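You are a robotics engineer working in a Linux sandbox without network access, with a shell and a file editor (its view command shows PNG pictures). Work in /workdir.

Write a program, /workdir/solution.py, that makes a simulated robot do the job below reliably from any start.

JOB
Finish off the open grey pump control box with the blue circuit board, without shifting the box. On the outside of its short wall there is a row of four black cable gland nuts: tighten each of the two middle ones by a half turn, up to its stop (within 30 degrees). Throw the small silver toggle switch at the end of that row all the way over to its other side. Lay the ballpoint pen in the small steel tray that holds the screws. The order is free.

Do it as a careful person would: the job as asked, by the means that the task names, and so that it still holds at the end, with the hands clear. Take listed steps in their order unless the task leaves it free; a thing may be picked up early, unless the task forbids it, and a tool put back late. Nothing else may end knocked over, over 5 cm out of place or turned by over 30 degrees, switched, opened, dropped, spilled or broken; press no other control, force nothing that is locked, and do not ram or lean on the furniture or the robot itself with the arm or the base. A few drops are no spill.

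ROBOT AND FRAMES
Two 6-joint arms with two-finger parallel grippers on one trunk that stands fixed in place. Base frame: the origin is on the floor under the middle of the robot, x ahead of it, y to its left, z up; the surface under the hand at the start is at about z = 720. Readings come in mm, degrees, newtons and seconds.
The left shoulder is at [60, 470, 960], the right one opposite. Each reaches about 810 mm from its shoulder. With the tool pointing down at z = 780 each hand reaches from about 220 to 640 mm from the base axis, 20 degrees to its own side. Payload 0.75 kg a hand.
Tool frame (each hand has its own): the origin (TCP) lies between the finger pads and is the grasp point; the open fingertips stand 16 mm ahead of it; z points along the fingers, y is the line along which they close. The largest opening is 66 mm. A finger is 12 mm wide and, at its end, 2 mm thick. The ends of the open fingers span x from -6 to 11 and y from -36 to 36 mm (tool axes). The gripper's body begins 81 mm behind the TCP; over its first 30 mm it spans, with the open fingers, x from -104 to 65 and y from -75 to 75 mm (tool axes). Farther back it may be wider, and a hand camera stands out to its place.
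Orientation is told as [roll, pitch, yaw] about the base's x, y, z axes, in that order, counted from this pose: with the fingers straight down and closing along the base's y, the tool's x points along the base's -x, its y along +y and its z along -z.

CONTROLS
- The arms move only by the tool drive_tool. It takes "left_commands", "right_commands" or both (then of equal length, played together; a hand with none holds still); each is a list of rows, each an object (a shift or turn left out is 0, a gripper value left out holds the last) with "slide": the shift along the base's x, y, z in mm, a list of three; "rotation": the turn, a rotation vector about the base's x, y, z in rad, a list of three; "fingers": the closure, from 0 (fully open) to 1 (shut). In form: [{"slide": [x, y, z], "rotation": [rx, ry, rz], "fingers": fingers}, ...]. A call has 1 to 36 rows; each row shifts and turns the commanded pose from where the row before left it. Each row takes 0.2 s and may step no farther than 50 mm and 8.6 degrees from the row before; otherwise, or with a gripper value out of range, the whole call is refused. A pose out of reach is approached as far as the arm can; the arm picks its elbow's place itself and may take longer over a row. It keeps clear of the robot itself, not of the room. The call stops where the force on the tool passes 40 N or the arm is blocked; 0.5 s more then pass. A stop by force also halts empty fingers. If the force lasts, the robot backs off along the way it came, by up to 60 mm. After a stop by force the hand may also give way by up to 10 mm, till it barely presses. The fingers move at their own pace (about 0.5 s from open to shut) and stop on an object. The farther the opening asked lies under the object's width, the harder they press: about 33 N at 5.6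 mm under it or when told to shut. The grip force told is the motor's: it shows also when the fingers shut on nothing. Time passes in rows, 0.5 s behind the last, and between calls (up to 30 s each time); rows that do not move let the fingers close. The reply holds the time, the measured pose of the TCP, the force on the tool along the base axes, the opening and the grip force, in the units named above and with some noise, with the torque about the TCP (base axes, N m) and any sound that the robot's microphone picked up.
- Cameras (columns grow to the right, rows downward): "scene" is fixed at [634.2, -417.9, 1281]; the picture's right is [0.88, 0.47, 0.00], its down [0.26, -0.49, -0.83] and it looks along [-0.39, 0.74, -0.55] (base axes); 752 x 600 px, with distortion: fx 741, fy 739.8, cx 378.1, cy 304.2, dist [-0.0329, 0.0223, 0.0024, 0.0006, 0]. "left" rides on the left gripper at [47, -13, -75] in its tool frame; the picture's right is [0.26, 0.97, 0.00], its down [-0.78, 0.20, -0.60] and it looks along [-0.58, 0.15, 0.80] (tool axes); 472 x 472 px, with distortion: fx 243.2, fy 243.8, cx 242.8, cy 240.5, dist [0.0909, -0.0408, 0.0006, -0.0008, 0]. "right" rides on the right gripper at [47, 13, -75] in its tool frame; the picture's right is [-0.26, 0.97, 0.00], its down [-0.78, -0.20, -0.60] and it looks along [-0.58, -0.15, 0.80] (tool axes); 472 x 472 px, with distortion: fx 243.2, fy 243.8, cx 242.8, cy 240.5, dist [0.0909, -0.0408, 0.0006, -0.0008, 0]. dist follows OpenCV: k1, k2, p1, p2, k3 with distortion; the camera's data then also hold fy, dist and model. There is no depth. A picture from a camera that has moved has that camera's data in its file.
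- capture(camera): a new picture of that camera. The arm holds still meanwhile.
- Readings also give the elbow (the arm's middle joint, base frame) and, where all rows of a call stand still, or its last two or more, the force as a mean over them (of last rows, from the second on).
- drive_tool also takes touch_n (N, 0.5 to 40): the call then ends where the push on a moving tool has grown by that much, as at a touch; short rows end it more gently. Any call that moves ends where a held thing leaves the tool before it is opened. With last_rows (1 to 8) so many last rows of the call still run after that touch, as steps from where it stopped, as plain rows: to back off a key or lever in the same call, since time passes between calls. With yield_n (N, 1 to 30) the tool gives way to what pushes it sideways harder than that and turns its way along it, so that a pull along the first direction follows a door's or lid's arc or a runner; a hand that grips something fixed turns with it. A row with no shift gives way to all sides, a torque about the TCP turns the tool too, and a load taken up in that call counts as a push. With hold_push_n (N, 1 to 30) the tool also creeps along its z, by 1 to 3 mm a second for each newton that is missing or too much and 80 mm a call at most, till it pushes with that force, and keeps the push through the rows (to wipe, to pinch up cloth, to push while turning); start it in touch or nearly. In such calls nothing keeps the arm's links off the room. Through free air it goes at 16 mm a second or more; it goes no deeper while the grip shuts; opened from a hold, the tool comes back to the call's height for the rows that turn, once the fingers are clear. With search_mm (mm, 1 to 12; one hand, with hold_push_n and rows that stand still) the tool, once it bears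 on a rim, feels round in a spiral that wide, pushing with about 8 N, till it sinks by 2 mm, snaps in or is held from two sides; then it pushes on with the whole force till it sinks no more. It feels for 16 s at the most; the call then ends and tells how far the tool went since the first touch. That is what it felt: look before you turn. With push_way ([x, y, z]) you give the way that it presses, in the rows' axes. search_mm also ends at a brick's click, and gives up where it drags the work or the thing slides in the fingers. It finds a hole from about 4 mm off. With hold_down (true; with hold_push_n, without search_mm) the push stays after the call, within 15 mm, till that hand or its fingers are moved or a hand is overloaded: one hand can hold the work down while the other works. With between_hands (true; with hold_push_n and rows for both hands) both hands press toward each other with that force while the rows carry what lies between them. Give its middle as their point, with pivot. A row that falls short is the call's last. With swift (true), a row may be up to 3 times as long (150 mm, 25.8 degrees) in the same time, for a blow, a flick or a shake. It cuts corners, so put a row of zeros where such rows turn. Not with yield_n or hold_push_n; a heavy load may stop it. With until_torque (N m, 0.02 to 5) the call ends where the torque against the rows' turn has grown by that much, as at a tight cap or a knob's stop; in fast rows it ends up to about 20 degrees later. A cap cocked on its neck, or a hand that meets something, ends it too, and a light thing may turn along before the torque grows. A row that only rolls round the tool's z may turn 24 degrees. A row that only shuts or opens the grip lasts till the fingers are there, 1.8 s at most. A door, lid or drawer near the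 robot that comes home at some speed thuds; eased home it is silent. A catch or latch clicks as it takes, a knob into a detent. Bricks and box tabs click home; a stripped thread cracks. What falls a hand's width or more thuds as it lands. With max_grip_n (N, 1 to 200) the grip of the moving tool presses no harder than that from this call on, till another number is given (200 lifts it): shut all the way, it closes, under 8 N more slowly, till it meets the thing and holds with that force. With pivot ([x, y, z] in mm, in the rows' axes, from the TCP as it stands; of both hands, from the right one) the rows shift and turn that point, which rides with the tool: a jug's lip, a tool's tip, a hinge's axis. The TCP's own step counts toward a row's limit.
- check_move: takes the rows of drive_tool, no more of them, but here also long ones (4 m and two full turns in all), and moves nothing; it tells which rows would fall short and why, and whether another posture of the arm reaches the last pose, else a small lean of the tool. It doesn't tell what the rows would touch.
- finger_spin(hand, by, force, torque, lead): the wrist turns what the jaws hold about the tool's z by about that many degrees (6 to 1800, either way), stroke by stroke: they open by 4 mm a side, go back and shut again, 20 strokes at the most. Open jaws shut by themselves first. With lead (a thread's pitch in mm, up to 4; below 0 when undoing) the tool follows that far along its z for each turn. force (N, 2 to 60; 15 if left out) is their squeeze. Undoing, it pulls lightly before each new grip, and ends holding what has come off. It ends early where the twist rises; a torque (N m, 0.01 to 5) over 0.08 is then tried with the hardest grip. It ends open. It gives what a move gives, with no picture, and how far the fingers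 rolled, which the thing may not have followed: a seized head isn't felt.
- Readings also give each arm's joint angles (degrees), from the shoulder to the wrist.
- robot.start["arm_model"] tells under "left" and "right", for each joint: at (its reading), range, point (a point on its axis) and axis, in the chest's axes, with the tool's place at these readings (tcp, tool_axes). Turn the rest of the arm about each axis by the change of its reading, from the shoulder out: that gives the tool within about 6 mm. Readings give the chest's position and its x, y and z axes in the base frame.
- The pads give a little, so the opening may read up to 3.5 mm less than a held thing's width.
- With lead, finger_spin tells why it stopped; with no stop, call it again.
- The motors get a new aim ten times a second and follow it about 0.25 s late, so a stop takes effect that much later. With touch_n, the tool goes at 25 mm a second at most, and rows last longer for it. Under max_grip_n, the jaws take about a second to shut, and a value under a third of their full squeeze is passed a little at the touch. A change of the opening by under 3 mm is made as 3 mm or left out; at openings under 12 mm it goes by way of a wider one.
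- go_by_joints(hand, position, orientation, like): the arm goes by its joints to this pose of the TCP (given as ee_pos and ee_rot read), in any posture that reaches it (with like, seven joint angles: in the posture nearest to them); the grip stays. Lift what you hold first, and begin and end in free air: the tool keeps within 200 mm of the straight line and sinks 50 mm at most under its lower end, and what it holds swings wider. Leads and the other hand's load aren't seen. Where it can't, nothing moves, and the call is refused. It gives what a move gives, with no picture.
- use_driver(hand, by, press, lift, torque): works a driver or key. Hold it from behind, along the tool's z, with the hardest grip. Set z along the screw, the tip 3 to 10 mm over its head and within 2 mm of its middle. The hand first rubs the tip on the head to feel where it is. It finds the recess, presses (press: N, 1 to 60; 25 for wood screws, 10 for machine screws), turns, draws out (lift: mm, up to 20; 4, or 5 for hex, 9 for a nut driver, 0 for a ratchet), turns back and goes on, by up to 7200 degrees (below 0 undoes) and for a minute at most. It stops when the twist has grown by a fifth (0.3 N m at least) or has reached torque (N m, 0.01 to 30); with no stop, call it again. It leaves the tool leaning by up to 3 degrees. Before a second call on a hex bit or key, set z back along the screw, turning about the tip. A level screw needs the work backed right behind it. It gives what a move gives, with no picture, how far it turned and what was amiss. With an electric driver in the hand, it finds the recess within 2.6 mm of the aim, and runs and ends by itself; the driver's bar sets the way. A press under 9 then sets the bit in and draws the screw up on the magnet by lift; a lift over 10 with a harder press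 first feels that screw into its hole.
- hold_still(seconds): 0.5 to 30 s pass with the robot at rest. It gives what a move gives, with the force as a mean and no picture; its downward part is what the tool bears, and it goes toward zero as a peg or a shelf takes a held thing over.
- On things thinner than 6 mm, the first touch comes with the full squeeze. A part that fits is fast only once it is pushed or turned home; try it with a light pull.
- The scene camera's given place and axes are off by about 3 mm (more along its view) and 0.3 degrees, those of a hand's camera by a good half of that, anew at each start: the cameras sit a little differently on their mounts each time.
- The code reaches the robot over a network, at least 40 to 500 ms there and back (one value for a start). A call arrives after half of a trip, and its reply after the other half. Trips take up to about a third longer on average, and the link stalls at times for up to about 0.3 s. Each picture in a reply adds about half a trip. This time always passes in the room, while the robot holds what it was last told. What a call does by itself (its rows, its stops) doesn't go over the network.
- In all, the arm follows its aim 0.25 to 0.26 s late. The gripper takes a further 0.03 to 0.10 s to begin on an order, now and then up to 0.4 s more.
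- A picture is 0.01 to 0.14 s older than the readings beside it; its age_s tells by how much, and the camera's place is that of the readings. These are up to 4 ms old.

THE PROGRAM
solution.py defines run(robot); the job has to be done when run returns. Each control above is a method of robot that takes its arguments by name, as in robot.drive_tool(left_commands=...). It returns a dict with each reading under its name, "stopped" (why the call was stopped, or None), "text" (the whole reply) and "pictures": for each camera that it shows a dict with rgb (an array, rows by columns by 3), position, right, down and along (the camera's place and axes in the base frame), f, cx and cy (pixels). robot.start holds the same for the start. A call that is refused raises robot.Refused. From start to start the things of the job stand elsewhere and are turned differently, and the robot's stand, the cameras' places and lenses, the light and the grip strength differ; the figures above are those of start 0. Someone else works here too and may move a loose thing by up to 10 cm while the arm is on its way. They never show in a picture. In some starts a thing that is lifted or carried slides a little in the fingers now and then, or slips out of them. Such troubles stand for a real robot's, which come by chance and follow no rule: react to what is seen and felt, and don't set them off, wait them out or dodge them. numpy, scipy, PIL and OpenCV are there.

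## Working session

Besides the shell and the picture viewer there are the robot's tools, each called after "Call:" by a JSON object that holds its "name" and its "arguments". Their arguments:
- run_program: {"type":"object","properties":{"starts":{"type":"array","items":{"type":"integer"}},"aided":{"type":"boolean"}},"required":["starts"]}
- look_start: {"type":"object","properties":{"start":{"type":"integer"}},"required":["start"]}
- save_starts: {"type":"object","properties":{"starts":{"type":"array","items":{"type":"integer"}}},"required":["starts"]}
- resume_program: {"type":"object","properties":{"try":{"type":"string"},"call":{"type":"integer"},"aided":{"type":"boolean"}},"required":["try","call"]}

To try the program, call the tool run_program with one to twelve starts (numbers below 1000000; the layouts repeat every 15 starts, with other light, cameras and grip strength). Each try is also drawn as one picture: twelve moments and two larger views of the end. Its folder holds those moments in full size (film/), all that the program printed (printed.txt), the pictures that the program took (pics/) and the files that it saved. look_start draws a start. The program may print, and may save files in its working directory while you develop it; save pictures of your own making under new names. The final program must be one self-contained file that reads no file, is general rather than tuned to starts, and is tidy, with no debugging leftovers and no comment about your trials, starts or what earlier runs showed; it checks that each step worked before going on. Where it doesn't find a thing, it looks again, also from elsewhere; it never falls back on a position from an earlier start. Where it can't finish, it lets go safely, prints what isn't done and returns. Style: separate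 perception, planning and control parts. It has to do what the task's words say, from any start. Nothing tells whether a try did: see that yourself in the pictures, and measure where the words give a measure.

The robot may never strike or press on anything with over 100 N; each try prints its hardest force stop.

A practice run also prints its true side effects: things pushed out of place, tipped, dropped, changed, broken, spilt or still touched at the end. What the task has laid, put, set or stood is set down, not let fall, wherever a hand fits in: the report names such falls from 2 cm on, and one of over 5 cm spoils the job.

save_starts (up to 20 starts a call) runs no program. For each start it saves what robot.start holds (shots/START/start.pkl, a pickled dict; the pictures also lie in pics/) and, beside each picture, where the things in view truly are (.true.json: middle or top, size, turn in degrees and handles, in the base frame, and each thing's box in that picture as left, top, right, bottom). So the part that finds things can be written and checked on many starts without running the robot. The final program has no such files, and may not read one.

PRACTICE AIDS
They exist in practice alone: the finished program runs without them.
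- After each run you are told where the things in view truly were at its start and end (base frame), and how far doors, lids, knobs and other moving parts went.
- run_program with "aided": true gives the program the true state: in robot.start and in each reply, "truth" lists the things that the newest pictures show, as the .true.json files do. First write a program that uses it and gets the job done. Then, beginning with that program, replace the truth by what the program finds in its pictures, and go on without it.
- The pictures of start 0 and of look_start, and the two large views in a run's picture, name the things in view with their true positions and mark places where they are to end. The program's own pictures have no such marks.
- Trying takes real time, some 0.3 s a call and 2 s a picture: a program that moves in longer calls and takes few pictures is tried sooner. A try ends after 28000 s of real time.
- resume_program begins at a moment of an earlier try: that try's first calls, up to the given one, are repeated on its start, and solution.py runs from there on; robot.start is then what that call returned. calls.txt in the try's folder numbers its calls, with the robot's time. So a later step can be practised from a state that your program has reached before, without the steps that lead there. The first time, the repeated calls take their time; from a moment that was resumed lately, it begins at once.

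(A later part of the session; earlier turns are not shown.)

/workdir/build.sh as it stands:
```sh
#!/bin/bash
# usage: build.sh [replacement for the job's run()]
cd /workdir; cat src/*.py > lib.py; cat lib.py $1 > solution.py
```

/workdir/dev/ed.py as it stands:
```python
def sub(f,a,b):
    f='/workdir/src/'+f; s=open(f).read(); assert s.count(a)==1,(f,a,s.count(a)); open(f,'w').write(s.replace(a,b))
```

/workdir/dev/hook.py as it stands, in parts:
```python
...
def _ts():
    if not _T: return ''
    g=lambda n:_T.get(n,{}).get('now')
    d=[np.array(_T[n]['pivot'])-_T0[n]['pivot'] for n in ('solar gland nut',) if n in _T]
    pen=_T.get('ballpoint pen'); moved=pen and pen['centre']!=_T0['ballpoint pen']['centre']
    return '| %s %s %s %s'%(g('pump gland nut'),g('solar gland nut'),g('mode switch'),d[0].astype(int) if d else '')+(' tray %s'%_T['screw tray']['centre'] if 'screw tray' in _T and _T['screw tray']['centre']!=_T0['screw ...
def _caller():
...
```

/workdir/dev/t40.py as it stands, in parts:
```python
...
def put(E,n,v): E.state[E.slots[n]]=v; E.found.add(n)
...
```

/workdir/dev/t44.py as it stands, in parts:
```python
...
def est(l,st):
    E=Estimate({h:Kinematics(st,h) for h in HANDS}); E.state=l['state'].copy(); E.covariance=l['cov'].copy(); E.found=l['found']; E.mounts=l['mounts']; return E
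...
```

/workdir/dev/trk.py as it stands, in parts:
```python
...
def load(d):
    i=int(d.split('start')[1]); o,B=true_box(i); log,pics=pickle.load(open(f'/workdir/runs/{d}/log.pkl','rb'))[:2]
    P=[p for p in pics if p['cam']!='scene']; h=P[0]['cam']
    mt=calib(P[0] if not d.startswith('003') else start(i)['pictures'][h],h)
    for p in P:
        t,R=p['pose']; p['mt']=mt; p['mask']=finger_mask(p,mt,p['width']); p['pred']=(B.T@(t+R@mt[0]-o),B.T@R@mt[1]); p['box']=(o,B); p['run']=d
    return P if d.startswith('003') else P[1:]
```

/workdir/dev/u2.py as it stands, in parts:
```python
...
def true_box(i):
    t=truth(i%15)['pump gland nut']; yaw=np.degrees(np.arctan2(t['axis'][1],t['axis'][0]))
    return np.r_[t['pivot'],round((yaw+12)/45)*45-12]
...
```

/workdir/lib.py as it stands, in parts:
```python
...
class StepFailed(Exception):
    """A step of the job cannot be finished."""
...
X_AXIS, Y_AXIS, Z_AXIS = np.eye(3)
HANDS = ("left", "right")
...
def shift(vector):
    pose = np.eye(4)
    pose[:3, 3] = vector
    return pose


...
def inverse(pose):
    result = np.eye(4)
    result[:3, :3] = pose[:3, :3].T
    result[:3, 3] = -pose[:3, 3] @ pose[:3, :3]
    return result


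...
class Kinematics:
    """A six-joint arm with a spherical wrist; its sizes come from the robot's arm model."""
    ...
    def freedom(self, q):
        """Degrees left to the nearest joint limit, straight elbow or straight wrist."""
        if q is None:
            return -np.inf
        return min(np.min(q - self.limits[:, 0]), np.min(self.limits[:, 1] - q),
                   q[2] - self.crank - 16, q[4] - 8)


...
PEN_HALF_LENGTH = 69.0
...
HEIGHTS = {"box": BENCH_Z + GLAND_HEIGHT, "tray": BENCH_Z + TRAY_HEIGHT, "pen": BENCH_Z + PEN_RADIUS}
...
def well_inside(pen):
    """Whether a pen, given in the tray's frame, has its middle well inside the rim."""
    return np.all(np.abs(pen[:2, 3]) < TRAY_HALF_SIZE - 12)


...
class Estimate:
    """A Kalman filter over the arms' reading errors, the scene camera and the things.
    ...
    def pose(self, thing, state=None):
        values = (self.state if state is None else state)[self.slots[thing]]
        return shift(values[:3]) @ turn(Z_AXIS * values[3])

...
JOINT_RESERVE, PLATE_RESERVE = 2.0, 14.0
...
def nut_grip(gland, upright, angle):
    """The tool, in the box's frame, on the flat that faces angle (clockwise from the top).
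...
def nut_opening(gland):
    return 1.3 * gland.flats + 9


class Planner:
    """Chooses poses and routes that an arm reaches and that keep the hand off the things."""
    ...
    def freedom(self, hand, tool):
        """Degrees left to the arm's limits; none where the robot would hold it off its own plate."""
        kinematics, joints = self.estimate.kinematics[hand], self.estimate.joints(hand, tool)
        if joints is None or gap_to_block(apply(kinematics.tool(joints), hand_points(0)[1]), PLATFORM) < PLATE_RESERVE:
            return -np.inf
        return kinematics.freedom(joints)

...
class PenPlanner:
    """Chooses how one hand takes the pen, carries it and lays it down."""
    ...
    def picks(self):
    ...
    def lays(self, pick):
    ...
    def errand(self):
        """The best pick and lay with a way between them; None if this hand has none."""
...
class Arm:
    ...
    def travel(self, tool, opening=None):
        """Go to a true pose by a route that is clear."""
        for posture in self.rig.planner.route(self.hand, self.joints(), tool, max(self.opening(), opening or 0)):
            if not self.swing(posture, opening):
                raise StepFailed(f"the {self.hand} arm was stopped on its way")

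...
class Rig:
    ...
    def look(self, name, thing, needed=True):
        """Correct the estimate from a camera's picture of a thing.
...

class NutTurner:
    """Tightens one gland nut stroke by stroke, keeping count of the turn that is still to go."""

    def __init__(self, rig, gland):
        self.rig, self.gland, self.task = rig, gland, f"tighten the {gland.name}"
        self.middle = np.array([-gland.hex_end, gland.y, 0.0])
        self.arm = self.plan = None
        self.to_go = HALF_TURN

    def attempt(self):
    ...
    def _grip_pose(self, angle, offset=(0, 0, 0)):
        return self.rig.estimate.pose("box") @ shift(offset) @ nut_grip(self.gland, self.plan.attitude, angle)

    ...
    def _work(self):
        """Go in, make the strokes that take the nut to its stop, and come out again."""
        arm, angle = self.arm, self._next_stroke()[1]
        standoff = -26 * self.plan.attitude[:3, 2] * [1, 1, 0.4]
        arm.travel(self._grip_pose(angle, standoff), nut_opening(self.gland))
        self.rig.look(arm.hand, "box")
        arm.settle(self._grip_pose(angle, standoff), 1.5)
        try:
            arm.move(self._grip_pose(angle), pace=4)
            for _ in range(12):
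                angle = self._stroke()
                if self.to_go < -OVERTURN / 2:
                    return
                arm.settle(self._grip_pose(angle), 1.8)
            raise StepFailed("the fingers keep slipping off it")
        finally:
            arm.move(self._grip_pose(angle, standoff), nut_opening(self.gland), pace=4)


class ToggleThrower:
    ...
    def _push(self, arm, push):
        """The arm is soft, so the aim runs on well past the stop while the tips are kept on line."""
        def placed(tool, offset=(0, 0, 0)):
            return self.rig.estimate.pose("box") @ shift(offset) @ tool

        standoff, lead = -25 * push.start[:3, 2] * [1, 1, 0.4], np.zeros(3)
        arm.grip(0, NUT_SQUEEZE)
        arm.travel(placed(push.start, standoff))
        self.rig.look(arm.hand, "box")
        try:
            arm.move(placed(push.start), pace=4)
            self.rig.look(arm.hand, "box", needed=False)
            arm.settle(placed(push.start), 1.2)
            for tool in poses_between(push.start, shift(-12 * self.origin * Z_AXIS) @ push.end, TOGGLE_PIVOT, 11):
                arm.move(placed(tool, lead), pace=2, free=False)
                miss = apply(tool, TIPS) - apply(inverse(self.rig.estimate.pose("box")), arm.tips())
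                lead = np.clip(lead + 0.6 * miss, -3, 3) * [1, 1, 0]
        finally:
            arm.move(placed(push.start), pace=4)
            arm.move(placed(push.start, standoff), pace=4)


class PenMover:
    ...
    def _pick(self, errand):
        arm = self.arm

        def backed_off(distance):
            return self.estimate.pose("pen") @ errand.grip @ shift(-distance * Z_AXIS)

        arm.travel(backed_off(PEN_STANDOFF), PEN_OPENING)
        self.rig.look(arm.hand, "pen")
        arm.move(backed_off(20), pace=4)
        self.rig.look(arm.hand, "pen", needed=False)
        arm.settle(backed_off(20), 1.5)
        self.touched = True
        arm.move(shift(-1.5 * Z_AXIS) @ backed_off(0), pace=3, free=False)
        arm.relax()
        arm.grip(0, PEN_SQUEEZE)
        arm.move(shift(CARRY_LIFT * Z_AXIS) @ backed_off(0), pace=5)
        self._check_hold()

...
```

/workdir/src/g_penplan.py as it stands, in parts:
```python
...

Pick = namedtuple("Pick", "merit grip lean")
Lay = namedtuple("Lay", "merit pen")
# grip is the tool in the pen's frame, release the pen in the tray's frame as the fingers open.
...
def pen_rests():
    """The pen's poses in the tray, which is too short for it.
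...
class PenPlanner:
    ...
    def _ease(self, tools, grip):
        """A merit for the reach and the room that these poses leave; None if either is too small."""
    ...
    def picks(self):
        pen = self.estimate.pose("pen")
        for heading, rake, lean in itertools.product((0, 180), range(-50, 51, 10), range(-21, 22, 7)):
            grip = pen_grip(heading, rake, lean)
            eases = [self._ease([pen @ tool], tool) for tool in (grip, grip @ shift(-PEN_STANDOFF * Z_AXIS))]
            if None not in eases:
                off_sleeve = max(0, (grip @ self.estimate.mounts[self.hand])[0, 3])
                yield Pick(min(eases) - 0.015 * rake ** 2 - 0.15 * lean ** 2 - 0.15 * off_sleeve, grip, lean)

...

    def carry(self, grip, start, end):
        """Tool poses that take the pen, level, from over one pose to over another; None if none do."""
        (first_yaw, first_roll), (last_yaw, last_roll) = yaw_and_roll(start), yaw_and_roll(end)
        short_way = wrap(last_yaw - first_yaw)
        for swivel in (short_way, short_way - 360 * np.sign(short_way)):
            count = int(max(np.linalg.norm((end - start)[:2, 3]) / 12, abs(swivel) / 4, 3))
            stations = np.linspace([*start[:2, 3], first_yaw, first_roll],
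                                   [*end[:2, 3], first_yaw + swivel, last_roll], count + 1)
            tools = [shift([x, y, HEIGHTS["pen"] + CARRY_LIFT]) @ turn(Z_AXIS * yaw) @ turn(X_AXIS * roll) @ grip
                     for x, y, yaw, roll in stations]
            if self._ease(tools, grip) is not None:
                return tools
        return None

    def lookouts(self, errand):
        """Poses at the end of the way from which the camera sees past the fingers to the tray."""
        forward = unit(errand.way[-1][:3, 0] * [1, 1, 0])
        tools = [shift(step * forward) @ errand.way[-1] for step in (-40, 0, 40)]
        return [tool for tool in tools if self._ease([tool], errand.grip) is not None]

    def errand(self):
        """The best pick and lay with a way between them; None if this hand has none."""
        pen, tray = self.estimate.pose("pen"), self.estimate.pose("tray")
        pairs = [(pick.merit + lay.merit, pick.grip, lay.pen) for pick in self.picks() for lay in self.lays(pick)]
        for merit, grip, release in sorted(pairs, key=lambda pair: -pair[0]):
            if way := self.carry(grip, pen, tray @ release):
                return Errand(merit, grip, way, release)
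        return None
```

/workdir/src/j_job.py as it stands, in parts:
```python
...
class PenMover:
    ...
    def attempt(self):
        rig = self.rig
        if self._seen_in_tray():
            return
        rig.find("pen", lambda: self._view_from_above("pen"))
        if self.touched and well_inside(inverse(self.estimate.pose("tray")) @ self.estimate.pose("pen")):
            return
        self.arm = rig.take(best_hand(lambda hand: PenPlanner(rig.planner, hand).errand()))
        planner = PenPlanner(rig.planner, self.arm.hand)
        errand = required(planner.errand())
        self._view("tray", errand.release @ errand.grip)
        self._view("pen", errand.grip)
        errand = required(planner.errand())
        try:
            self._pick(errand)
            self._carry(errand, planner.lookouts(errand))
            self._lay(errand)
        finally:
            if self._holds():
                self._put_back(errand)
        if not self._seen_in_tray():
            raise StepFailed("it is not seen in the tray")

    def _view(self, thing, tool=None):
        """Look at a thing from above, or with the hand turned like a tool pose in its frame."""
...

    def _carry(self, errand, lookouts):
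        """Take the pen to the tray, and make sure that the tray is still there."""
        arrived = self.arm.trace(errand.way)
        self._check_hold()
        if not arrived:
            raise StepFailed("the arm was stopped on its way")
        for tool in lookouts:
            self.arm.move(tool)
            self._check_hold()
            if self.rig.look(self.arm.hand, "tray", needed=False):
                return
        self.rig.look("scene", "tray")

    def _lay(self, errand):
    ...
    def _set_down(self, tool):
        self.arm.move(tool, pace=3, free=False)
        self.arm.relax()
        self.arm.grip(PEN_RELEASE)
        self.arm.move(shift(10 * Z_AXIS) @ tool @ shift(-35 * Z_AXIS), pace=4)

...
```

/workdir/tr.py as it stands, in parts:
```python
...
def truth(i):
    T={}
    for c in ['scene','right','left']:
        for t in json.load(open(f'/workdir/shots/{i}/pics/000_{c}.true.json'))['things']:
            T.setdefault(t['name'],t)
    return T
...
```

```bash
cd /workdir/dev && python - <<'E'
from ed import sub
sub('j_job.py','''class NutTurner:
''','''def close_in(rig, arm, tool, standoff, opening=None):
    """Come up to a standoff from a pose in the box's frame, with a look from farther out first."""
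    for factor in (2.5, 1):
        station = rig.estimate.pose("box") @ shift(factor * standoff) @ tool
        if factor == 1 or rig.planner.freedom(arm.hand, station) > JOINT_RESERVE:
            arm.travel(station, opening)
            rig.look(arm.hand, "box")


class NutTurner:
''')
sub('j_job.py','''        arm.travel(self._grip_pose(angle, standoff), nut_opening(self.gland))
        self.rig.look(arm.hand, "box")
''','''        close_in(self.rig, arm, nut_grip(self.gland, self.plan.attitude, angle), standoff, nut_opening(self.gland))
''')
sub('j_job.py','''        arm.travel(placed(push.start, standoff))
        self.rig.look(arm.hand, "box")
''','''        close_in(self.rig, arm, push.start, standoff)
''')
sub('j_job.py','shift(-1.5 * Z_AXIS) @ backed_off(0)','shift(-0.5 * Z_AXIS) @ backed_off(0)')
E
cd .. && ./build.sh dev/hook.py; cd dev; cat > t60.py <<'E'
from t40 import *
import lib
rng=np.random.default_rng(5); T=truth(3)
for k in range(8):
    E=Estimate({h:Kinematics(S,h) for h in HANDS}); put(E,'box',true_box(3)); E.mounts=M
    for n,m in (('pen','ballpoint pen'),('tray','screw tray')): put(E,n,np.r_[T[m]['centre'][:2],HEIGHTS[n],T[m]['yaw']])
    for h in HANDS: E.state[E.slots[h]]=rng.normal(size=12)*E.ARM_SPREAD*.8
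    P=PenPlanner(Planner(E),'right'); picks=list(P.picks()); pairs=[(p,l) for p in picks for l in P.lays(p)]; e=P.errand()
    print(len(picks),len(pairs),e and int(e.merit))
E
python t60.py
```

```text
51 12 98
46 5 68
50 27 73
47 5 74
51 24 71
51 27 72
48 5 70
53 35 99
```

```bash
cd /workdir/dev && python - <<'E'
from ed import sub
sub('g_penplan.py','range(-21, 22, 7)','range(-28, 29, 7)')
sub('g_penplan.py','''    def errand(self):
        """The best pick and lay with a way between them; None if this hand has none."""
        pen, tray = self.estimate.pose("pen"), self.estimate.pose("tray")
        pairs = [(pick.merit + lay.merit, pick.grip, lay.pen) for pick in self.picks() for lay in self.lays(pick)]
''','''    def errand(self):
        """The best pick and lay with a way between them; None if this hand has none."""
        pen, tray = self.estimate.pose("pen"), self.estimate.pose("tray")
        pairs = [(pick.merit + lay.merit, pick.grip, lay.pen)
                 for pick in self.picks() for lay in (*self.lays(pick), *self.handovers(pick))]
''')
sub('g_penplan.py','''    def carry(self, grip, start, end):''','''    def handovers(self, pick):
        """As a last resort, a place on the bench halfway to the tray, for the other hand to go on from."""
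        pen, tray = self.estimate.pose("pen"), self.estimate.pose("tray")
        half = (tray - pen)[:3, 3] * [0.5, 0.5, 0]
        place = shift(half + X_AXIS * max(0, HANDOVER_X - pen[0, 3] - half[0])) @ pen
        if np.linalg.norm(half) > 2 * PEN_HALF_LENGTH and self._ease([place @ pick.grip], pick.grip) is not None:
            yield Lay(-1000, inverse(tray) @ place)

    def carry(self, grip, start, end):''')
sub('g_penplan.py','''
Pick = namedtuple''','''HANDOVER_X = 300.0  # from here outwards either hand has room beside the robot's plate

Pick = namedtuple''')
sub('j_job.py','''        self._view("tray", errand.release @ errand.grip)
        self._view("pen", errand.grip)
''','''        if well_inside(errand.release):
            self._view("tray", errand.release @ errand.grip)
        self._view("pen", errand.grip)
''')
sub('j_job.py','''            self._carry(errand, planner.lookouts(errand))
            self._lay(errand)
''','''            self._carry(errand)
            if well_inside(errand.release):
                self._look_out(planner.lookouts(errand))
                self._lay(errand)
            else:
                self._set_down(self.estimate.pose("tray") @ errand.release @ errand.grip)
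''')
sub('j_job.py','''    def _carry(self, errand, lookouts):
        """Take the pen to the tray, and make sure that the tray is still there."""
''','''    def _carry(self, errand):
''')
sub('j_job.py','''            raise StepFailed("the arm was stopped on its way")
        for tool in lookouts:''','''            raise StepFailed("the arm was stopped on its way")

    def _look_out(self, lookouts):
        """Make sure that the tray is still there."""
        for tool in lookouts:''')
E
cd .. && ./build.sh dev/hook.py; cd dev; python - <<'E'
from u2 import *
for r in pen_rests(): print(r[:3,3], well_inside(r))
E
```

```text
[-12.5  -21.    -0.95] True
[-12.5  -21.    -0.95] True
[-12.5   21.    -0.95] True
[-12.5   21.    -0.95] True
```

Call:
{"name": "run_program", "arguments": {"starts": [64,66,68,69,70,71,72,73], "aided": true}}

```text
start 64: the program ran to its end; ended at 336 s after 163 calls; force stops 0; side effects: none; picture: runs/022_start64/film.png
truly, at the start (base frame, mm): ballpoint pen middle [564.0, -188.0, 724.0], turned 41.0 degrees; screw tray middle [319.0, 46.0, 728.0], turned -167.0 degrees; pump gland nut middle [590.0, 176.0, 767.0], turned to 0.0 degrees (shut 0.0, open 180.0); solar gland nut middle [572.0, 208.0, 767.0], turned to 0.0 degrees (shut 0.0, open 180.0); mode switch middle [545.0, 241.0, 784.0], turned to -25.0 degrees (shut -25.0, open 25.0); black array lead middle [342.0, 318.0, 723.0]; battery gland nut middle [561.0, 230.0, 767.0], turned to 0.0 degrees (shut 0.0, open 180.0); W fork lug middle [313.0, 391.0, 724.0], turned 12.0 degrees; V fork lug middle [336.0, 414.0, 724.0], turned 18.0 degrees; U fork lug middle [359.0, 436.0, 724.0], turned 23.0 degrees; knurled cover screw middle [323.0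, 13.0, 728.0], turned -119.0 degrees; knurled cover screw middle [308.0, 80.0, 728.0], turned -119.0 degrees; knurled cover screw middle [318.0, 35.0, 728.0], turned -119.0 degrees; sensor gland nut middle [610.0, 152.0, 767.0], turned to 0.0 degrees (shut 0.0, open 180.0); knurled cover screw middle [313.0, 58.0, 728.0], turned -119.0 degrees; brown pump wire middle [341.0, 571.0, 723.0]
truly, at the end (base frame, mm): ballpoint pen middle [328.0, 72.0, 736.0], turned 118.0 degrees; screw tray middle [319.0, 46.0, 728.0], turned -167.0 degrees; pump gland nut middle [590.0, 177.0, 767.0], turned to 180.0 degrees (shut 0.0, open 180.0); solar gland nut middle [572.0, 208.0, 767.0], turned to 180.0 degrees (shut 0.0, open 180.0); mode switch middle [545.0, 242.0, 772.0], turned to 25.0 degrees (shut -25.0, open 25.0); V fork lug middle [336.0, 414.0, 724.0], turned 18.0 degrees; W fork lug middle [313.0, 391.0, 724.0], turned 12.0 degrees; U fork lug middle [359.0, 436.0, 724.0], turned 23.0 degrees; black array lead middle [342.0, 318.0, 723.0]; blue pump wire middle [324.0, 574.0, 723.0]; brown pump wire middle [341.0, 571.0, 723.0]; yellow pump wire middle [306.0, 576.0, 723.0]; battery gland nut middle [561.0, 230.0, 767.0], turned to 0.0 degrees (shut 0.0, open 180.0)
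truly, parts that move: pump gland nut turns from 0 (shut) to 180 (open) degrees: 0 at the start, 0 to 180 on the way, 180 at the end; solar gland nut turns from 0 (shut) to 180 (open) degrees: 0 at the start, 0 to 180 on the way, 180 at the end; mode switch turns from -25 (shut) to 25 (open) degrees: -25 at the start, -25 to 25 on the way, 25 at the end; battery gland nut turns from 0 (shut) to 180 (open) degrees: 0 at the start, 0 to 0 on the way, 0 at the end; sensor gland nut turns from 0 (shut) to 180 (open) degrees: 0 at the start, 0 to 0 on the way, 0 at the end; speed knob turns from 0 (shut) to 270 (open) degrees: 0 at the start, 0 to 0 on the way, 0 at the end; timer knob turns from 0 (shut) to 270 (open) degrees: 0 at the start, 0 to 0 on the way, 0 at the end; COM1 terminal screw turns from 0 (shut) to 360 (open) degrees: 0 at the start, 0 to 0 on the way, 0 at the end

start 66: the program ran to its end; ended at 395 s after 185 calls; force stops 0; side effects: none; picture: runs/022_start66/film.png
truly, at the start (base frame, mm): ballpoint pen middle [223.0, -68.0, 724.0], turned 53.0 degrees; screw tray middle [345.0, 100.0, 728.0], turned -178.0 degrees; pump gland nut middle [530.0, -166.0, 767.0], turned to 0.0 degrees (shut 0.0, open 180.0); solar gland nut middle [561.0, -148.0, 767.0], turned to 0.0 degrees (shut 0.0, open 180.0); mode switch middle [595.0, -121.0, 784.0], turned to -25.0 degrees (shut -25.0, open 25.0); sensor gland nut middle [506.0, -186.0, 767.0], turned to 0.0 degrees (shut 0.0, open 180.0); minus array plug middle [440.0, -199.0, 729.0], turned 127.0 degrees; knurled cover screw middle [341.0, 113.0, 728.0], turned -130.0 degrees; knurled cover screw middle [342.0, 90.0, 728.0], turned -130.0 degrees; knurled cover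 screw middle [340.0, 136.0, 728.0], turned -130.0 degrees; knurled cover screw middle [343.0, 67.0, 728.0], turned -130.0 degrees; TANK terminal screw middle [542.0, -247.0, 766.0], turned to 0.0 degrees (shut 0.0, open 360.0); COM2 terminal screw middle [550.0, -242.0, 766.0], turned to 0.0 degrees (shut 0.0, open 360.0); speed knob middle [552.0, -285.0, 773.0], turned to 0.0 degrees (shut 0.0, open 270.0); COM1 terminal screw middle [558.0, -236.0, 766.0], turned to 0.0 degrees (shut 0.0, open 360.0); WELL terminal screw middle [566.0, -231.0, 766.0], turned to 0.0 degrees (shut 0.0, open 360.0)
truly, at the end (base frame, mm): ballpoint pen middle [357.0, 117.0, 735.0], turned 107.0 degrees; screw tray middle [345.0, 100.0, 728.0], turned -178.0 degrees; pump gland nut middle [532.0, -166.0, 767.0], turned to 180.0 degrees (shut 0.0, open 180.0); solar gland nut middle [563.0, -148.0, 767.0], turned to 180.0 degrees (shut 0.0, open 180.0); mode switch middle [596.0, -121.0, 772.0], turned to 25.0 degrees (shut -25.0, open 25.0); plus array plug middle [246.0, -346.0, 729.0], turned -45.0 degrees; fuse carrier middle [335.0, -653.0, 799.0], turned -135.0 degrees; P+ fork lug middle [191.0, -481.0, 724.0], turned 69.0 degrees; terminal screwdriver middle [219.0, -554.0, 732.0], turned -43.0 degrees; isolator switch middle [238.0, -702.0, 794.0], turned to 0.0 degrees (shut 0.0, open 90.0); control box cover middle [504.0, -464.0, 731.0], turned -145.0 degrees; speed knob middle [553.0, -286.0, 773.0], turned to 0.0 degrees (shut 0.0, open 270.0); timer knob middle [571.0, -312.0, 773.0], turned to 0.0 degrees (shut 0.0, open 270.0); minus array plug middle [440.0, -199.0, 729.0], turned 127.0 degrees; TANK terminal screw middle [543.0, -247.0, 766.0], turned to 0.0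 degrees (shut 0.0, open 360.0); red array lead middle [68.0, -553.0, 723.0]
truly, parts that move: pump gland nut turns from 0 (shut) to 180 (open) degrees: 0 at the start, 0 to 180 on the way, 180 at the end; solar gland nut turns from 0 (shut) to 180 (open) degrees: 0 at the start, 0 to 180 on the way, 180 at the end; mode switch turns from -25 (shut) to 25 (open) degrees: -25 at the start, -25 to 25 on the way, 25 at the end; sensor gland nut turns from 0 (shut) to 180 (open) degrees: 0 at the start, 0 to 0 on the way, 0 at the end; TANK terminal screw turns from 0 (shut) to 360 (open) degrees: 0 at the start, 0 to 0 on the way, 0 at the end; COM2 terminal screw turns from 0 (shut) to 360 (open) degrees: 0 at the start, 0 to 0 on the way, 0 at the end; speed knob turns from 0 (shut) to 270 (open) degrees: 0 at the start, 0 to 0 on the way, 0 at the end; COM1 terminal screw turns from 0 (shut) to 360 (open) degrees: 0 at the start, 0 to 0 on the way, 0 at the end

start 68: the program ran to its end; ended at 426 s after 185 calls; force stops 0; side effects: none; picture: runs/022_start68/film.png
truly, at the start (base frame, mm): ballpoint pen middle [282.0, 59.0, 724.0], turned -16.0 degrees; screw tray middle [506.0, 45.0, 728.0], turned 121.0 degrees; pump gland nut middle [530.0, -166.0, 767.0], turned to 0.0 degrees (shut 0.0, open 180.0); solar gland nut middle [561.0, -148.0, 767.0], turned to 0.0 degrees (shut 0.0, open 180.0); mode switch middle [595.0, -121.0, 784.0], turned to -25.0 degrees (shut -25.0, open 25.0); knurled cover screw middle [476.0, 31.0, 728.0], turned 169.0 degrees; knurled cover screw middle [496.0, 43.0, 728.0], turned 169.0 degrees; knurled cover screw middle [515.0, 55.0, 728.0], turned 169.0 degrees; knurled cover screw middle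 [535.0, 67.0, 728.0], turned 169.0 degrees; sensor gland nut middle [506.0, -186.0, 767.0], turned to 0.0 degrees (shut 0.0, open 180.0); minus array plug middle [440.0, -199.0, 729.0], turned 127.0 degrees; battery gland nut middle [583.0, -136.0, 767.0], turned to 0.0 degrees (shut 0.0, open 180.0); black array lead middle [671.0, 82.0, 723.0]; plus array plug middle [246.0, -346.0, 729.0], turned -45.0 degrees; TANK terminal screw middle [542.0, -247.0, 766.0], turned to 0.0 degrees (shut 0.0, open 360.0); COM2 terminal screw middle [550.0, -242.0, 766.0], turned to 0.0 degrees (shut 0.0, open 360.0)
truly, at the end (base frame, mm): ballpoint pen middle [499.0, 22.0, 736.0], turned -161.0 degrees; screw tray middle [506.0, 45.0, 728.0], turned 121.0 degrees; pump gland nut middle [530.0, -166.0, 767.0], turned to 180.0 degrees (shut 0.0, open 180.0); solar gland nut middle [561.0, -149.0, 767.0], turned to 180.0 degrees (shut 0.0, open 180.0); mode switch middle [595.0, -121.0, 772.0], turned to 25.0 degrees (shut -25.0, open 25.0); plus array plug middle [246.0, -346.0, 729.0], turned -45.0 degrees; fuse carrier middle [335.0, -653.0, 799.0], turned -135.0 degrees; P+ fork lug middle [191.0, -481.0, 724.0], turned 69.0 degrees; terminal screwdriver middle [219.0, -554.0, 732.0], turned -43.0 degrees; isolator switch middle [238.0, -702.0, 794.0], turned to 0.0 degrees (shut 0.0, open 90.0); control box cover middle [504.0, -464.0, 731.0], turned -145.0 degrees; speed knob middle [553.0, -286.0, 773.0], turned to 0.0 degrees (shut 0.0, open 270.0); minus array plug middle [440.0, -199.0, 729.0], turned 127.0 degrees; TANK terminal screw middle [542.0, -248.0, 766.0], turned to 0.0 degrees (shut 0.0, open 360.0); COM2 terminal screw middle [551.0, -242.0, 766.0], turned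 to 0.0 degrees (shut 0.0, open 360.0); red array lead middle [68.0, -553.0, 723.0]
truly, parts that move: pump gland nut turns from 0 (shut) to 180 (open) degrees: 0 at the start, 0 to 180 on the way, 180 at the end; solar gland nut turns from 0 (shut) to 180 (open) degrees: 0 at the start, 0 to 180 on the way, 180 at the end; mode switch turns from -25 (shut) to 25 (open) degrees: -25 at the start, -25 to 25 on the way, 25 at the end; sensor gland nut turns from 0 (shut) to 180 (open) degrees: 0 at the start, 0 to 0 on the way, 0 at the end; battery gland nut turns from 0 (shut) to 180 (open) degrees: 0 at the start, 0 to 0 on the way, 0 at the end; TANK terminal screw turns from 0 (shut) to 360 (open) degrees: 0 at the start, 0 to 0 on the way, 0 at the end; COM2 terminal screw turns from 0 (shut) to 360 (open) degrees: 0 at the start, 0 to 0 on the way, 0 at the end; COM1 terminal screw turns from 0 (shut) to 360 (open) degrees: 0 at the start, 0 to 0 on the way, 0 at the end

start 69: the program ran to its end; ended at 457 s after 177 calls; force stops 0; side effects: none; picture: runs/022_start69/film.png
truly, at the start (base frame, mm): ballpoint pen middle [284.0, -172.0, 724.0], turned -23.0 degrees; screw tray middle [275.0, 100.0, 728.0], turned -78.0 degrees; pump gland nut middle [492.0, -43.0, 767.0], turned to 0.0 degrees (shut 0.0, open 180.0); solar gland nut middle [502.0, -8.0, 767.0], turned to 0.0 degrees (shut 0.0, open 180.0); mode switch middle [506.0, 35.0, 784.0], turned to -25.0 degrees (shut -25.0, open 25.0); sensor gland nut middle [489.0, -74.0, 767.0], turned to 0.0 degrees (shut 0.0, open 180.0); minus array plug middle [451.0, -130.0, 729.0], turned 171.0 degrees; speed knob middle [592.0, -111.0, 773.0], turned to 0.0 degrees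 (shut 0.0, open 270.0); plus array plug middle [418.0, -371.0, 729.0], turned 0.0 degrees; knurled cover screw middle [263.0, 94.0, 728.0], turned -30.0 degrees; knurled cover screw middle [286.0, 99.0, 728.0], turned -30.0 degrees; knurled cover screw middle [241.0, 89.0, 728.0], turned -30.0 degrees; knurled cover screw middle [308.0, 103.0, 728.0], turned -30.0 degrees; battery gland nut middle [509.0, 16.0, 767.0], turned to 0.0 degrees (shut 0.0, open 180.0); timer knob middle [624.0, -118.0, 773.0], turned to 0.0 degrees (shut 0.0, open 270.0); black array lead middle [417.0, 232.0, 723.0]
truly, at the end (base frame, mm): ballpoint pen middle [292.0, 117.0, 736.0], turned -3.0 degrees; screw tray middle [275.0, 100.0, 728.0], turned -78.0 degrees; pump gland nut middle [492.0, -42.0, 767.0], turned to 179.9 degrees (shut 0.0, open 180.0); solar gland nut middle [502.0, -8.0, 767.0], turned to 180.0 degrees (shut 0.0, open 180.0); mode switch middle [506.0, 35.0, 772.0], turned to 25.0 degrees (shut -25.0, open 25.0); plus array plug middle [418.0, -371.0, 729.0], turned 0.0 degrees; W fork lug middle [448.0, 305.0, 724.0], turned -33.0 degrees; P- fork lug middle [413.0, 575.0, 724.0], turned -5.0 degrees; P+ fork lug middle [475.0, -505.0, 724.0], turned 114.0 degrees; V fork lug middle [480.0, 305.0, 724.0], turned -27.0 degrees; black array lead middle [417.0, 232.0, 723.0]; U fork lug middle [512.0, 305.0, 724.0], turned -22.0 degrees; red array lead middle [440.0, -643.0, 723.0]; yellow pump wire middle [574.0, 441.0, 723.0]; terminal screwdriver middle [546.0, -537.0, 732.0], turned 2.0 degrees; blue pump wire middle [585.0, 427.0, 723.0]
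truly, parts that move: pump gland nut turns from 0 (shut) to 180 (open) degrees: 0 at the start, 0 to 180 on the way, 179.9 at the end; solar gland nut turns from 0 (shut) to 180 (open) degrees: 0 at the start, 0 to 180 on the way, 180 at the end; mode switch turns from -25 (shut) to 25 (open) degrees: -25 at the start, -25 to 25 on the way, 25 at the end; sensor gland nut turns from 0 (shut) to 180 (open) degrees: 0 at the start, 0 to 0 on the way, 0 at the end; speed knob turns from 0 (shut) to 270 (open) degrees: 0 at the start, 0 to 0 on the way, 0 at the end; battery gland nut turns from 0 (shut) to 180 (open) degrees: 0 at the start, 0 to 0 on the way, 0 at the end; timer knob turns from 0 (shut) to 270 (open) degrees: 0 at the start, 0 to 0 on the way, 0 at the end; WELL terminal screw turns from 0 (shut) to 360 (open) degrees: 0 at the start, 0 to 0 on the way, 0 at the end

start 70: the program ran to its end; ended at 461 s after 176 calls; force stops 0; side effects: none; picture: runs/022_start70/film.png
truly, at the start (base frame, mm): ballpoint pen middle [351.0, -136.0, 724.0], turned 103.0 degrees; screw tray middle [418.0, 122.0, 728.0], turned 1.0 degrees; pump gland nut middle [592.0, 58.0, 767.0], turned to 0.0 degrees (shut 0.0, open 180.0); solar gland nut middle [602.0, 92.0, 767.0], turned to 0.0 degrees (shut 0.0, open 180.0); mode switch middle [606.0, 135.0, 784.0], turned to -25.0 degrees (shut -25.0, open 25.0); knurled cover screw middle [421.0, 155.0, 728.0], turned 50.0 degrees; knurled cover screw middle [421.0, 132.0, 728.0], turned 50.0 degrees; black array lead middle [517.0, 332.0, 723.0]; knurled cover screw middle [422.0, 109.0, 728.0], turned 50.0 degrees; knurled cover screw middle [422.0, 86.0, 728.0], turned 50.0 degrees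; W fork lug middle [548.0, 405.0, 724.0], turned -33.0 degrees; battery gland nut middle [609.0, 116.0, 767.0], turned to 0.0 degrees (shut 0.0, open 180.0); V fork lug middle [580.0, 405.0, 724.0], turned -27.0 degrees; minus array plug middle [551.0, -30.0, 729.0], turned 171.0 degrees; sensor gland nut middle [589.0, 26.0, 767.0], turned to 0.0 degrees (shut 0.0, open 180.0); U fork lug middle [612.0, 405.0, 724.0], turned -22.0 degrees
truly, at the end (base frame, mm): ballpoint pen middle [406.0, 138.0, 735.0], turned 78.0 degrees; screw tray middle [418.0, 122.0, 728.0], turned 1.0 degrees; pump gland nut middle [592.0, 57.0, 767.0], turned to 180.0 degrees (shut 0.0, open 180.0); solar gland nut middle [602.0, 92.0, 767.0], turned to 180.0 degrees (shut 0.0, open 180.0); mode switch middle [606.0, 135.0, 772.0], turned to 25.0 degrees (shut -25.0, open 25.0); black array lead middle [517.0, 332.0, 723.0]; W fork lug middle [548.0, 405.0, 724.0], turned -33.0 degrees; plus array plug middle [519.0, -271.0, 729.0], turned 0.0 degrees; red array lead middle [540.0, -543.0, 723.0]; V fork lug middle [580.0, 405.0, 724.0], turned -27.0 degrees; P+ fork lug middle [575.0, -405.0, 724.0], turned 114.0 degrees; knurled cover screw middle [421.0, 155.0, 728.0], turned 50.0 degrees; U fork lug middle [612.0, 405.0, 724.0], turned -22.0 degrees
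truly, parts that move: pump gland nut turns from 0 (shut) to 180 (open) degrees: 0 at the start, 0 to 180 on the way, 180 at the end; solar gland nut turns from 0 (shut) to 180 (open) degrees: 0 at the start, 0 to 180 on the way, 180 at the end; mode switch turns from -25 (shut) to 25 (open) degrees: -25 at the start, -25 to 25 on the way, 25 at the end; battery gland nut turns from 0 (shut) to 180 (open) degrees: 0 at the start, 0 to 0 on the way, 0 at the end; sensor gland nut turns from 0 (shut) to 180 (open) degrees: 0 at the start, 0 to 0 on the way, 0 at the end; W terminal screw turns from 0 (shut) to 360 (open) degrees: 0 at the start, 0 to 0 on the way, 0 at the end; V terminal screw turns from 0 (shut) to 360 (open) degrees: 0 at the start, 0 to 0 on the way, 0 at the end; U terminal screw turns from 0 (shut) to 360 (open) degrees: 0 at the start, 0 to 0 on the way, 0 at the end

start 71: the program ran to its end; ended at 408 s after 176 calls; force stops 0; side effects: none; picture: runs/022_start71/film.png
truly, at the start (base frame, mm): ballpoint pen middle [284.0, -137.0, 724.0], turned -65.0 degrees; screw tray middle [247.0, 62.0, 728.0], turned 113.0 degrees; pump gland nut middle [542.0, 8.0, 767.0], turned to 0.0 degrees (shut 0.0, open 180.0); solar gland nut middle [552.0, 42.0, 767.0], turned to 0.0 degrees (shut 0.0, open 180.0); mode switch middle [556.0, 85.0, 784.0], turned to -25.0 degrees (shut -25.0, open 25.0); minus array plug middle [501.0, -80.0, 729.0], turned 171.0 degrees; plus array plug middle [469.0, -321.0, 729.0], turned 0.0 degrees; sensor gland nut middle [539.0, -24.0, 767.0], turned to 0.0 degrees (shut 0.0, open 180.0); TANK terminal screw middle [608.0, -41.0, 766.0], turned to 0.0 degrees (shut 0.0, open 360.0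); COM2 terminal screw middle [610.0, -32.0, 766.0], turned to 0.0 degrees (shut 0.0, open 360.0); knurled cover screw middle [279.0, 79.0, 728.0], turned 161.0 degrees; COM1 terminal screw middle [612.0, -23.0, 766.0], turned to 0.0 degrees (shut 0.0, open 360.0); knurled cover screw middle [257.0, 70.0, 728.0], turned 161.0 degrees; speed knob middle [642.0, -61.0, 773.0], turned to 0.0 degrees (shut 0.0, open 270.0); WELL terminal screw middle [614.0, -13.0, 766.0], turned to 0.0 degrees (shut 0.0, open 360.0); knurled cover screw middle [236.0, 61.0, 728.0], turned 161.0 degrees
truly, at the end (base frame, mm): ballpoint pen middle [270.0, 60.0, 736.0], turned 36.0 degrees; screw tray middle [247.0, 62.0, 728.0], turned 113.0 degrees; pump gland nut middle [542.0, 8.0, 767.0], turned to 180.0 degrees (shut 0.0, open 180.0); solar gland nut middle [552.0, 43.0, 767.0], turned to 180.0 degrees (shut 0.0, open 180.0); mode switch middle [556.0, 86.0, 772.0], turned to 25.0 degrees (shut -25.0, open 25.0); plus array plug middle [469.0, -321.0, 729.0], turned 0.0 degrees; W fork lug middle [498.0, 355.0, 724.0], turned -33.0 degrees; black array lead middle [467.0, 282.0, 723.0]; P+ fork lug middle [525.0, -455.0, 724.0], turned 114.0 degrees; V fork lug middle [530.0, 355.0, 724.0], turned -27.0 degrees; red array lead middle [490.0, -593.0, 723.0]; U fork lug middle [562.0, 355.0, 724.0], turned -22.0 degrees; terminal screwdriver middle [597.0, -487.0, 732.0], turned 2.0 degrees
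truly, parts that move: pump gland nut turns from 0 (shut) to 180 (open) degrees: 0 at the start, 0 to 180 on the way, 180 at the end; solar gland nut turns from 0 (shut) to 180 (open) degrees: 0 at the start, 0 to 180 on the way, 180 at the end; mode switch turns from -25 (shut) to 25 (open) degrees: -25 at the start, -25 to 25 on the way, 25 at the end; sensor gland nut turns from 0 (shut) to 180 (open) degrees: 0 at the start, 0 to 0 on the way, 0 at the end; TANK terminal screw turns from 0 (shut) to 360 (open) degrees: 0 at the start, 0 to 0 on the way, 0 at the end; COM2 terminal screw turns from 0 (shut) to 360 (open) degrees: 0 at the start, 0 to 0 on the way, 0 at the end; COM1 terminal screw turns from 0 (shut) to 360 (open) degrees: 0 at the start, 0 to 0 on the way, 0 at the end; speed knob turns from 0 (shut) to 270 (open) degrees: 0 at the start, 0 to 0 on the way, 0 at the end

start 72: the program ran to its end; ended at 420 s after 169 calls; force stops 0; side effects: none; picture: runs/022_start72/film.png
truly, at the start (base frame, mm): ballpoint pen middle [356.0, -64.0, 724.0], turned 74.0 degrees; screw tray middle [350.0, 91.0, 728.0], turned 61.0 degrees; pump gland nut middle [592.0, 58.0, 767.0], turned to 0.0 degrees (shut 0.0, open 180.0); solar gland nut middle [602.0, 92.0, 767.0], turned to 0.0 degrees (shut 0.0, open 180.0); mode switch middle [606.0, 135.0, 784.0], turned to -25.0 degrees (shut -25.0, open 25.0); knurled cover screw middle [343.0, 99.0, 728.0], turned 109.0 degrees; knurled cover screw middle [323.0, 110.0, 728.0], turned 109.0 degrees; knurled cover screw middle [363.0, 88.0, 728.0], turned 109.0 degrees; knurled cover screw middle [383.0, 77.0, 728.0], turned 109.0 degrees; black array lead middle [517.0, 332.0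, 723.0]; battery gland nut middle [609.0, 116.0, 767.0], turned to 0.0 degrees (shut 0.0, open 180.0); sensor gland nut middle [589.0, 26.0, 767.0], turned to 0.0 degrees (shut 0.0, open 180.0); W fork lug middle [548.0, 405.0, 724.0], turned -33.0 degrees; minus array plug middle [551.0, -30.0, 729.0], turned 171.0 degrees; plus array plug middle [519.0, -271.0, 729.0], turned 0.0 degrees; V fork lug middle [580.0, 405.0, 724.0], turned -27.0 degrees
truly, at the end (base frame, mm): ballpoint pen middle [364.0, 74.0, 736.0], turned -15.0 degrees; screw tray middle [350.0, 91.0, 728.0], turned 61.0 degrees; pump gland nut middle [595.0, 59.0, 767.0], turned to 180.0 degrees (shut 0.0, open 180.0); solar gland nut middle [605.0, 94.0, 767.0], turned to 180.0 degrees (shut 0.0, open 180.0); mode switch middle [609.0, 137.0, 772.0], turned to 25.0 degrees (shut -25.0, open 25.0); black array lead middle [517.0, 332.0, 723.0]; W fork lug middle [548.0, 405.0, 724.0], turned -33.0 degrees; plus array plug middle [519.0, -271.0, 729.0], turned 0.0 degrees; red array lead middle [540.0, -543.0, 723.0]; P+ fork lug middle [575.0, -405.0, 724.0], turned 114.0 degrees; V fork lug middle [580.0, 405.0, 724.0], turned -27.0 degrees; knurled cover screw middle [323.0, 110.0, 728.0], turned 109.0 degrees; U fork lug middle [612.0, 405.0, 724.0], turned -22.0 degrees
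truly, parts that move: pump gland nut turns from 0 (shut) to 180 (open) degrees: 0 at the start, 0 to 180 on the way, 180 at the end; solar gland nut turns from 0 (shut) to 180 (open) degrees: 0 at the start, 0 to 180 on the way, 180 at the end; mode switch turns from -25 (shut) to 25 (open) degrees: -25 at the start, -25 to 25 on the way, 25 at the end; battery gland nut turns from 0 (shut) to 180 (open) degrees: 0 at the start, 0 to 0 on the way, 0 at the end; sensor gland nut turns from 0 (shut) to 180 (open) degrees: 0 at the start, 0 to 0 on the way, 0 at the end; B+ terminal screw turns from 0 (shut) to 360 (open) degrees: 0 at the start, 0 to 0 on the way, 0 at the end; B- terminal screw turns from 0 (shut) to 360 (open) degrees: 0 at the start, 0 to 0 on the way, 0 at the end; W terminal screw turns from 0 (shut) to 360 (open) degrees: 0 at the start, 0 to 0 on the way, 0 at the end

start 73: the program ran to its end; ended at 1968 s after 527 calls; force stops 0; side effects: none; picture: runs/022_start73/film.png
truly, at the start (base frame, mm): ballpoint pen middle [227.0, -241.0, 724.0], turned -59.0 degrees; screw tray middle [361.0, 92.0, 728.0], turned 126.0 degrees; pump gland nut middle [542.0, -93.0, 767.0], turned to 0.0 degrees (shut 0.0, open 180.0); solar gland nut middle [552.0, -58.0, 767.0], turned to 0.0 degrees (shut 0.0, open 180.0); mode switch middle [556.0, -15.0, 784.0], turned to -25.0 degrees (shut -25.0, open 25.0); sensor gland nut middle [539.0, -124.0, 767.0], turned to 0.0 degrees (shut 0.0, open 180.0); minus array plug middle [501.0, -180.0, 729.0], turned 171.0 degrees; battery gland nut middle [559.0, -34.0, 767.0], turned to 0.0 degrees (shut 0.0, open 180.0); knurled cover screw middle [332.0, 75.0, 728.0], turned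 175.0 degrees; TANK terminal screw middle [608.0, -141.0, 766.0], turned to 0.0 degrees (shut 0.0, open 360.0); COM2 terminal screw middle [610.0, -132.0, 766.0], turned to 0.0 degrees (shut 0.0, open 360.0); knurled cover screw middle [351.0, 89.0, 728.0], turned 175.0 degrees; COM1 terminal screw middle [612.0, -123.0, 766.0], turned to 0.0 degrees (shut 0.0, open 360.0); knurled cover screw middle [369.0, 102.0, 728.0], turned 175.0 degrees; WELL terminal screw middle [614.0, -113.0, 766.0], turned to 0.0 degrees (shut 0.0, open 360.0); W terminal screw middle [616.0, -98.0, 766.0], turned to 0.0 degrees (shut 0.0, open 360.0)
truly, at the end (base frame, mm): ballpoint pen middle [396.0, 102.0, 737.0], turned -130.0 degrees; screw tray middle [361.0, 92.0, 728.0], turned 126.0 degrees; pump gland nut middle [542.0, -93.0, 767.0], turned to 0.0 degrees (shut 0.0, open 180.0); solar gland nut middle [552.0, -58.0, 767.0], turned to 0.0 degrees (shut 0.0, open 180.0); mode switch middle [556.0, -15.0, 784.0], turned to -25.0 degrees (shut -25.0, open 25.0); plus array plug middle [468.0, -421.0, 729.0], turned 0.0 degrees; P- fork lug middle [463.0, 525.0, 724.0], turned -5.0 degrees; W fork lug middle [498.0, 255.0, 724.0], turned -33.0 degrees; P+ fork lug middle [525.0, -555.0, 724.0], turned 114.0 degrees; V fork lug middle [530.0, 255.0, 724.0], turned -27.0 degrees; black array lead middle [467.0, 182.0, 723.0]; minus array plug middle [501.0, -180.0, 729.0], turned 171.0 degrees; U fork lug middle [562.0, 255.0, 724.0], turned -22.0 degrees; knurled cover screw middle [388.0, 116.0, 728.0], turned 175.0 degrees
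truly, parts that move: pump gland nut turns from 0 (shut) to 180 (open) degrees: 0 at the start, 0 to 0 on the way, 0 at the end; solar gland nut turns from 0 (shut) to 180 (open) degrees: 0 at the start, 0 to 0 on the way, 0 at the end; mode switch turns from -25 (shut) to 25 (open) degrees: -25 at the start, -25 to -25 on the way, -25 at the end; sensor gland nut turns from 0 (shut) to 180 (open) degrees: 0 at the start, 0 to 0 on the way, 0 at the end; battery gland nut turns from 0 (shut) to 180 (open) degrees: 0 at the start, 0 to 0 on the way, 0 at the end; TANK terminal screw turns from 0 (shut) to 360 (open) degrees: 0 at the start, 0 to 0 on the way, 0 at the end; COM2 terminal screw turns from 0 (shut) to 360 (open) degrees: 0 at the start, 0 to 0 on the way, 0 at the end; COM1 terminal screw turns from 0 (shut) to 360 (open) degrees: 0 at the start, 0 to 0 on the way, 0 at the end
Not done: tighten the large middle gland nut: the left arm has no clear way.
Not done: tighten the small middle gland nut: the left arm has no clear way.
Not done: throw the toggle switch: the left arm has no clear way.
Not done: lay the pen in the tray: the left arm has no clear way.
```

```bash
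cd /workdir; grep -v "^match" runs/022_start73/out.txt | cut -c1-130 | head -14; cd dev; cat > t61.py <<'E'
from t44 import *
L,st=pickle.load(open('/workdir/runs/022_start73/log.pkl','rb'))
print(st['left_ee_pos'],st['left_joint angles'],st['right_ee_pos'])
E=est(L[3],st); K=E.kinematics['left']; print(K.shoulder,K.upper,K.fore,K.hand,K.crank,K.limits.ravel(),K.sense); K=E.kinematics['right']; print(K.shoulder,K.upper,K.fore,K.hand,K.crank)
print(st['arm_model']['left']['at'],st['arm_model']['left']['point'])
E
python t61.py
```

```text
SUPPOSE tray scene 0.67 [356. 94. 128.]
look 2 scene tray [ 0.9 0.2 0.1 -0.1 0.1 1.6] sup 0.91 strain 0.3
SUPPOSE pen scene 1.23 [ 224.4 -243. 300. ]
look 2 scene pen [ 0.2 -0.5 -0.1 0. 0. -0.9] sup 0.72 strain 0.0
l travel<park [ 295.3 422.5 1036.5] miss [-1.2 -0.5 2.7] w 65.9 F 2 | 0.0 0.0 -25.0 [0 0 0]
r travel<park [ 295. -422.1 1036.7] miss [-1.5 0.9 2.8] w 65.9 F 2 | 0.0 0.0 -25.0 [0 0 0]
l travel<_overviews [279.4 170.5 991.8] miss [ 1.1 0.5 -1.8] w 65.9 F 6 | 0.0 0.0 -25.0 [0 0 0]
l travel<park [ 295.9 422.8 1034.9] miss [-0.6 -0.2 1. ] w 65.9 F 8 | 0.0 0.0 -25.0 [0 0 0]
r travel<_overviews [ 279.8 -169.2 990.6] miss [ 1.5 0.8 -3. ] w 65.9 F 8 | 0.0 0.0 -25.0 [0 0 0]
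r travel<park [ 295.8 -423.8 1034.8] miss [-0.7 -0.8 0.9] w 65.9 F 4 | 0.0 0.0 -25.0 [0 0 0]
l travel<_overviews [469.8 170.6 993.1] miss [ 1.5 0.6 -0.5] w 65.9 F 17 | 0.0 0.0 -25.0 [0 0 0]
l travel<park [ 293.9 423. 1034.9] miss [-2.6 -0. 1.1] w 65.9 F 7 | 0.0 0.0 -25.0 [0 0 0]
r travel<_overviews [ 470.6 -169. 993.6] miss [2.3 1. 0. ] w 65.9 F 7 | 0.0 0.0 -25.0 [0 0 0]
r travel<park [ 295.3 -424.1 1034.1] miss [-1.2 -1.1 0.3] w 65.9 F 6 | 0.0 0.0 -25.0 [0 0 0]
[280.1, 76.2, 1054.1] [60.8, 19.3, 0.0, 64.9, 0.0, 96.6, 60.8] [379.1, -176.6, 993.7]
[ 59.9 470.  960. ] 305.82303706555535 299.98309952395647 199.7193280581527 11.229122715228662 [-175.  175. -104.   70.    2.  178. -175.  175. -105.  126. -175.  175.] -1.0
[  59.9 -470.   960. ] 305.88842737181153 300.00749990625235 199.71374514539548 11.227461310909252
[60.78, 19.31, 0.0, 64.86, 0.04, 96.63, 60.76] [[60.0, 470.0, -48.0], [60.0, 470.0, 0.0], [60.0, 470.0, 0.0], [135.9, 334.4, 263.4], [233.0, 160.7, 283.7], [281.5, 73.9, 293.9], [280.8, 75.1, 189.2]]
```

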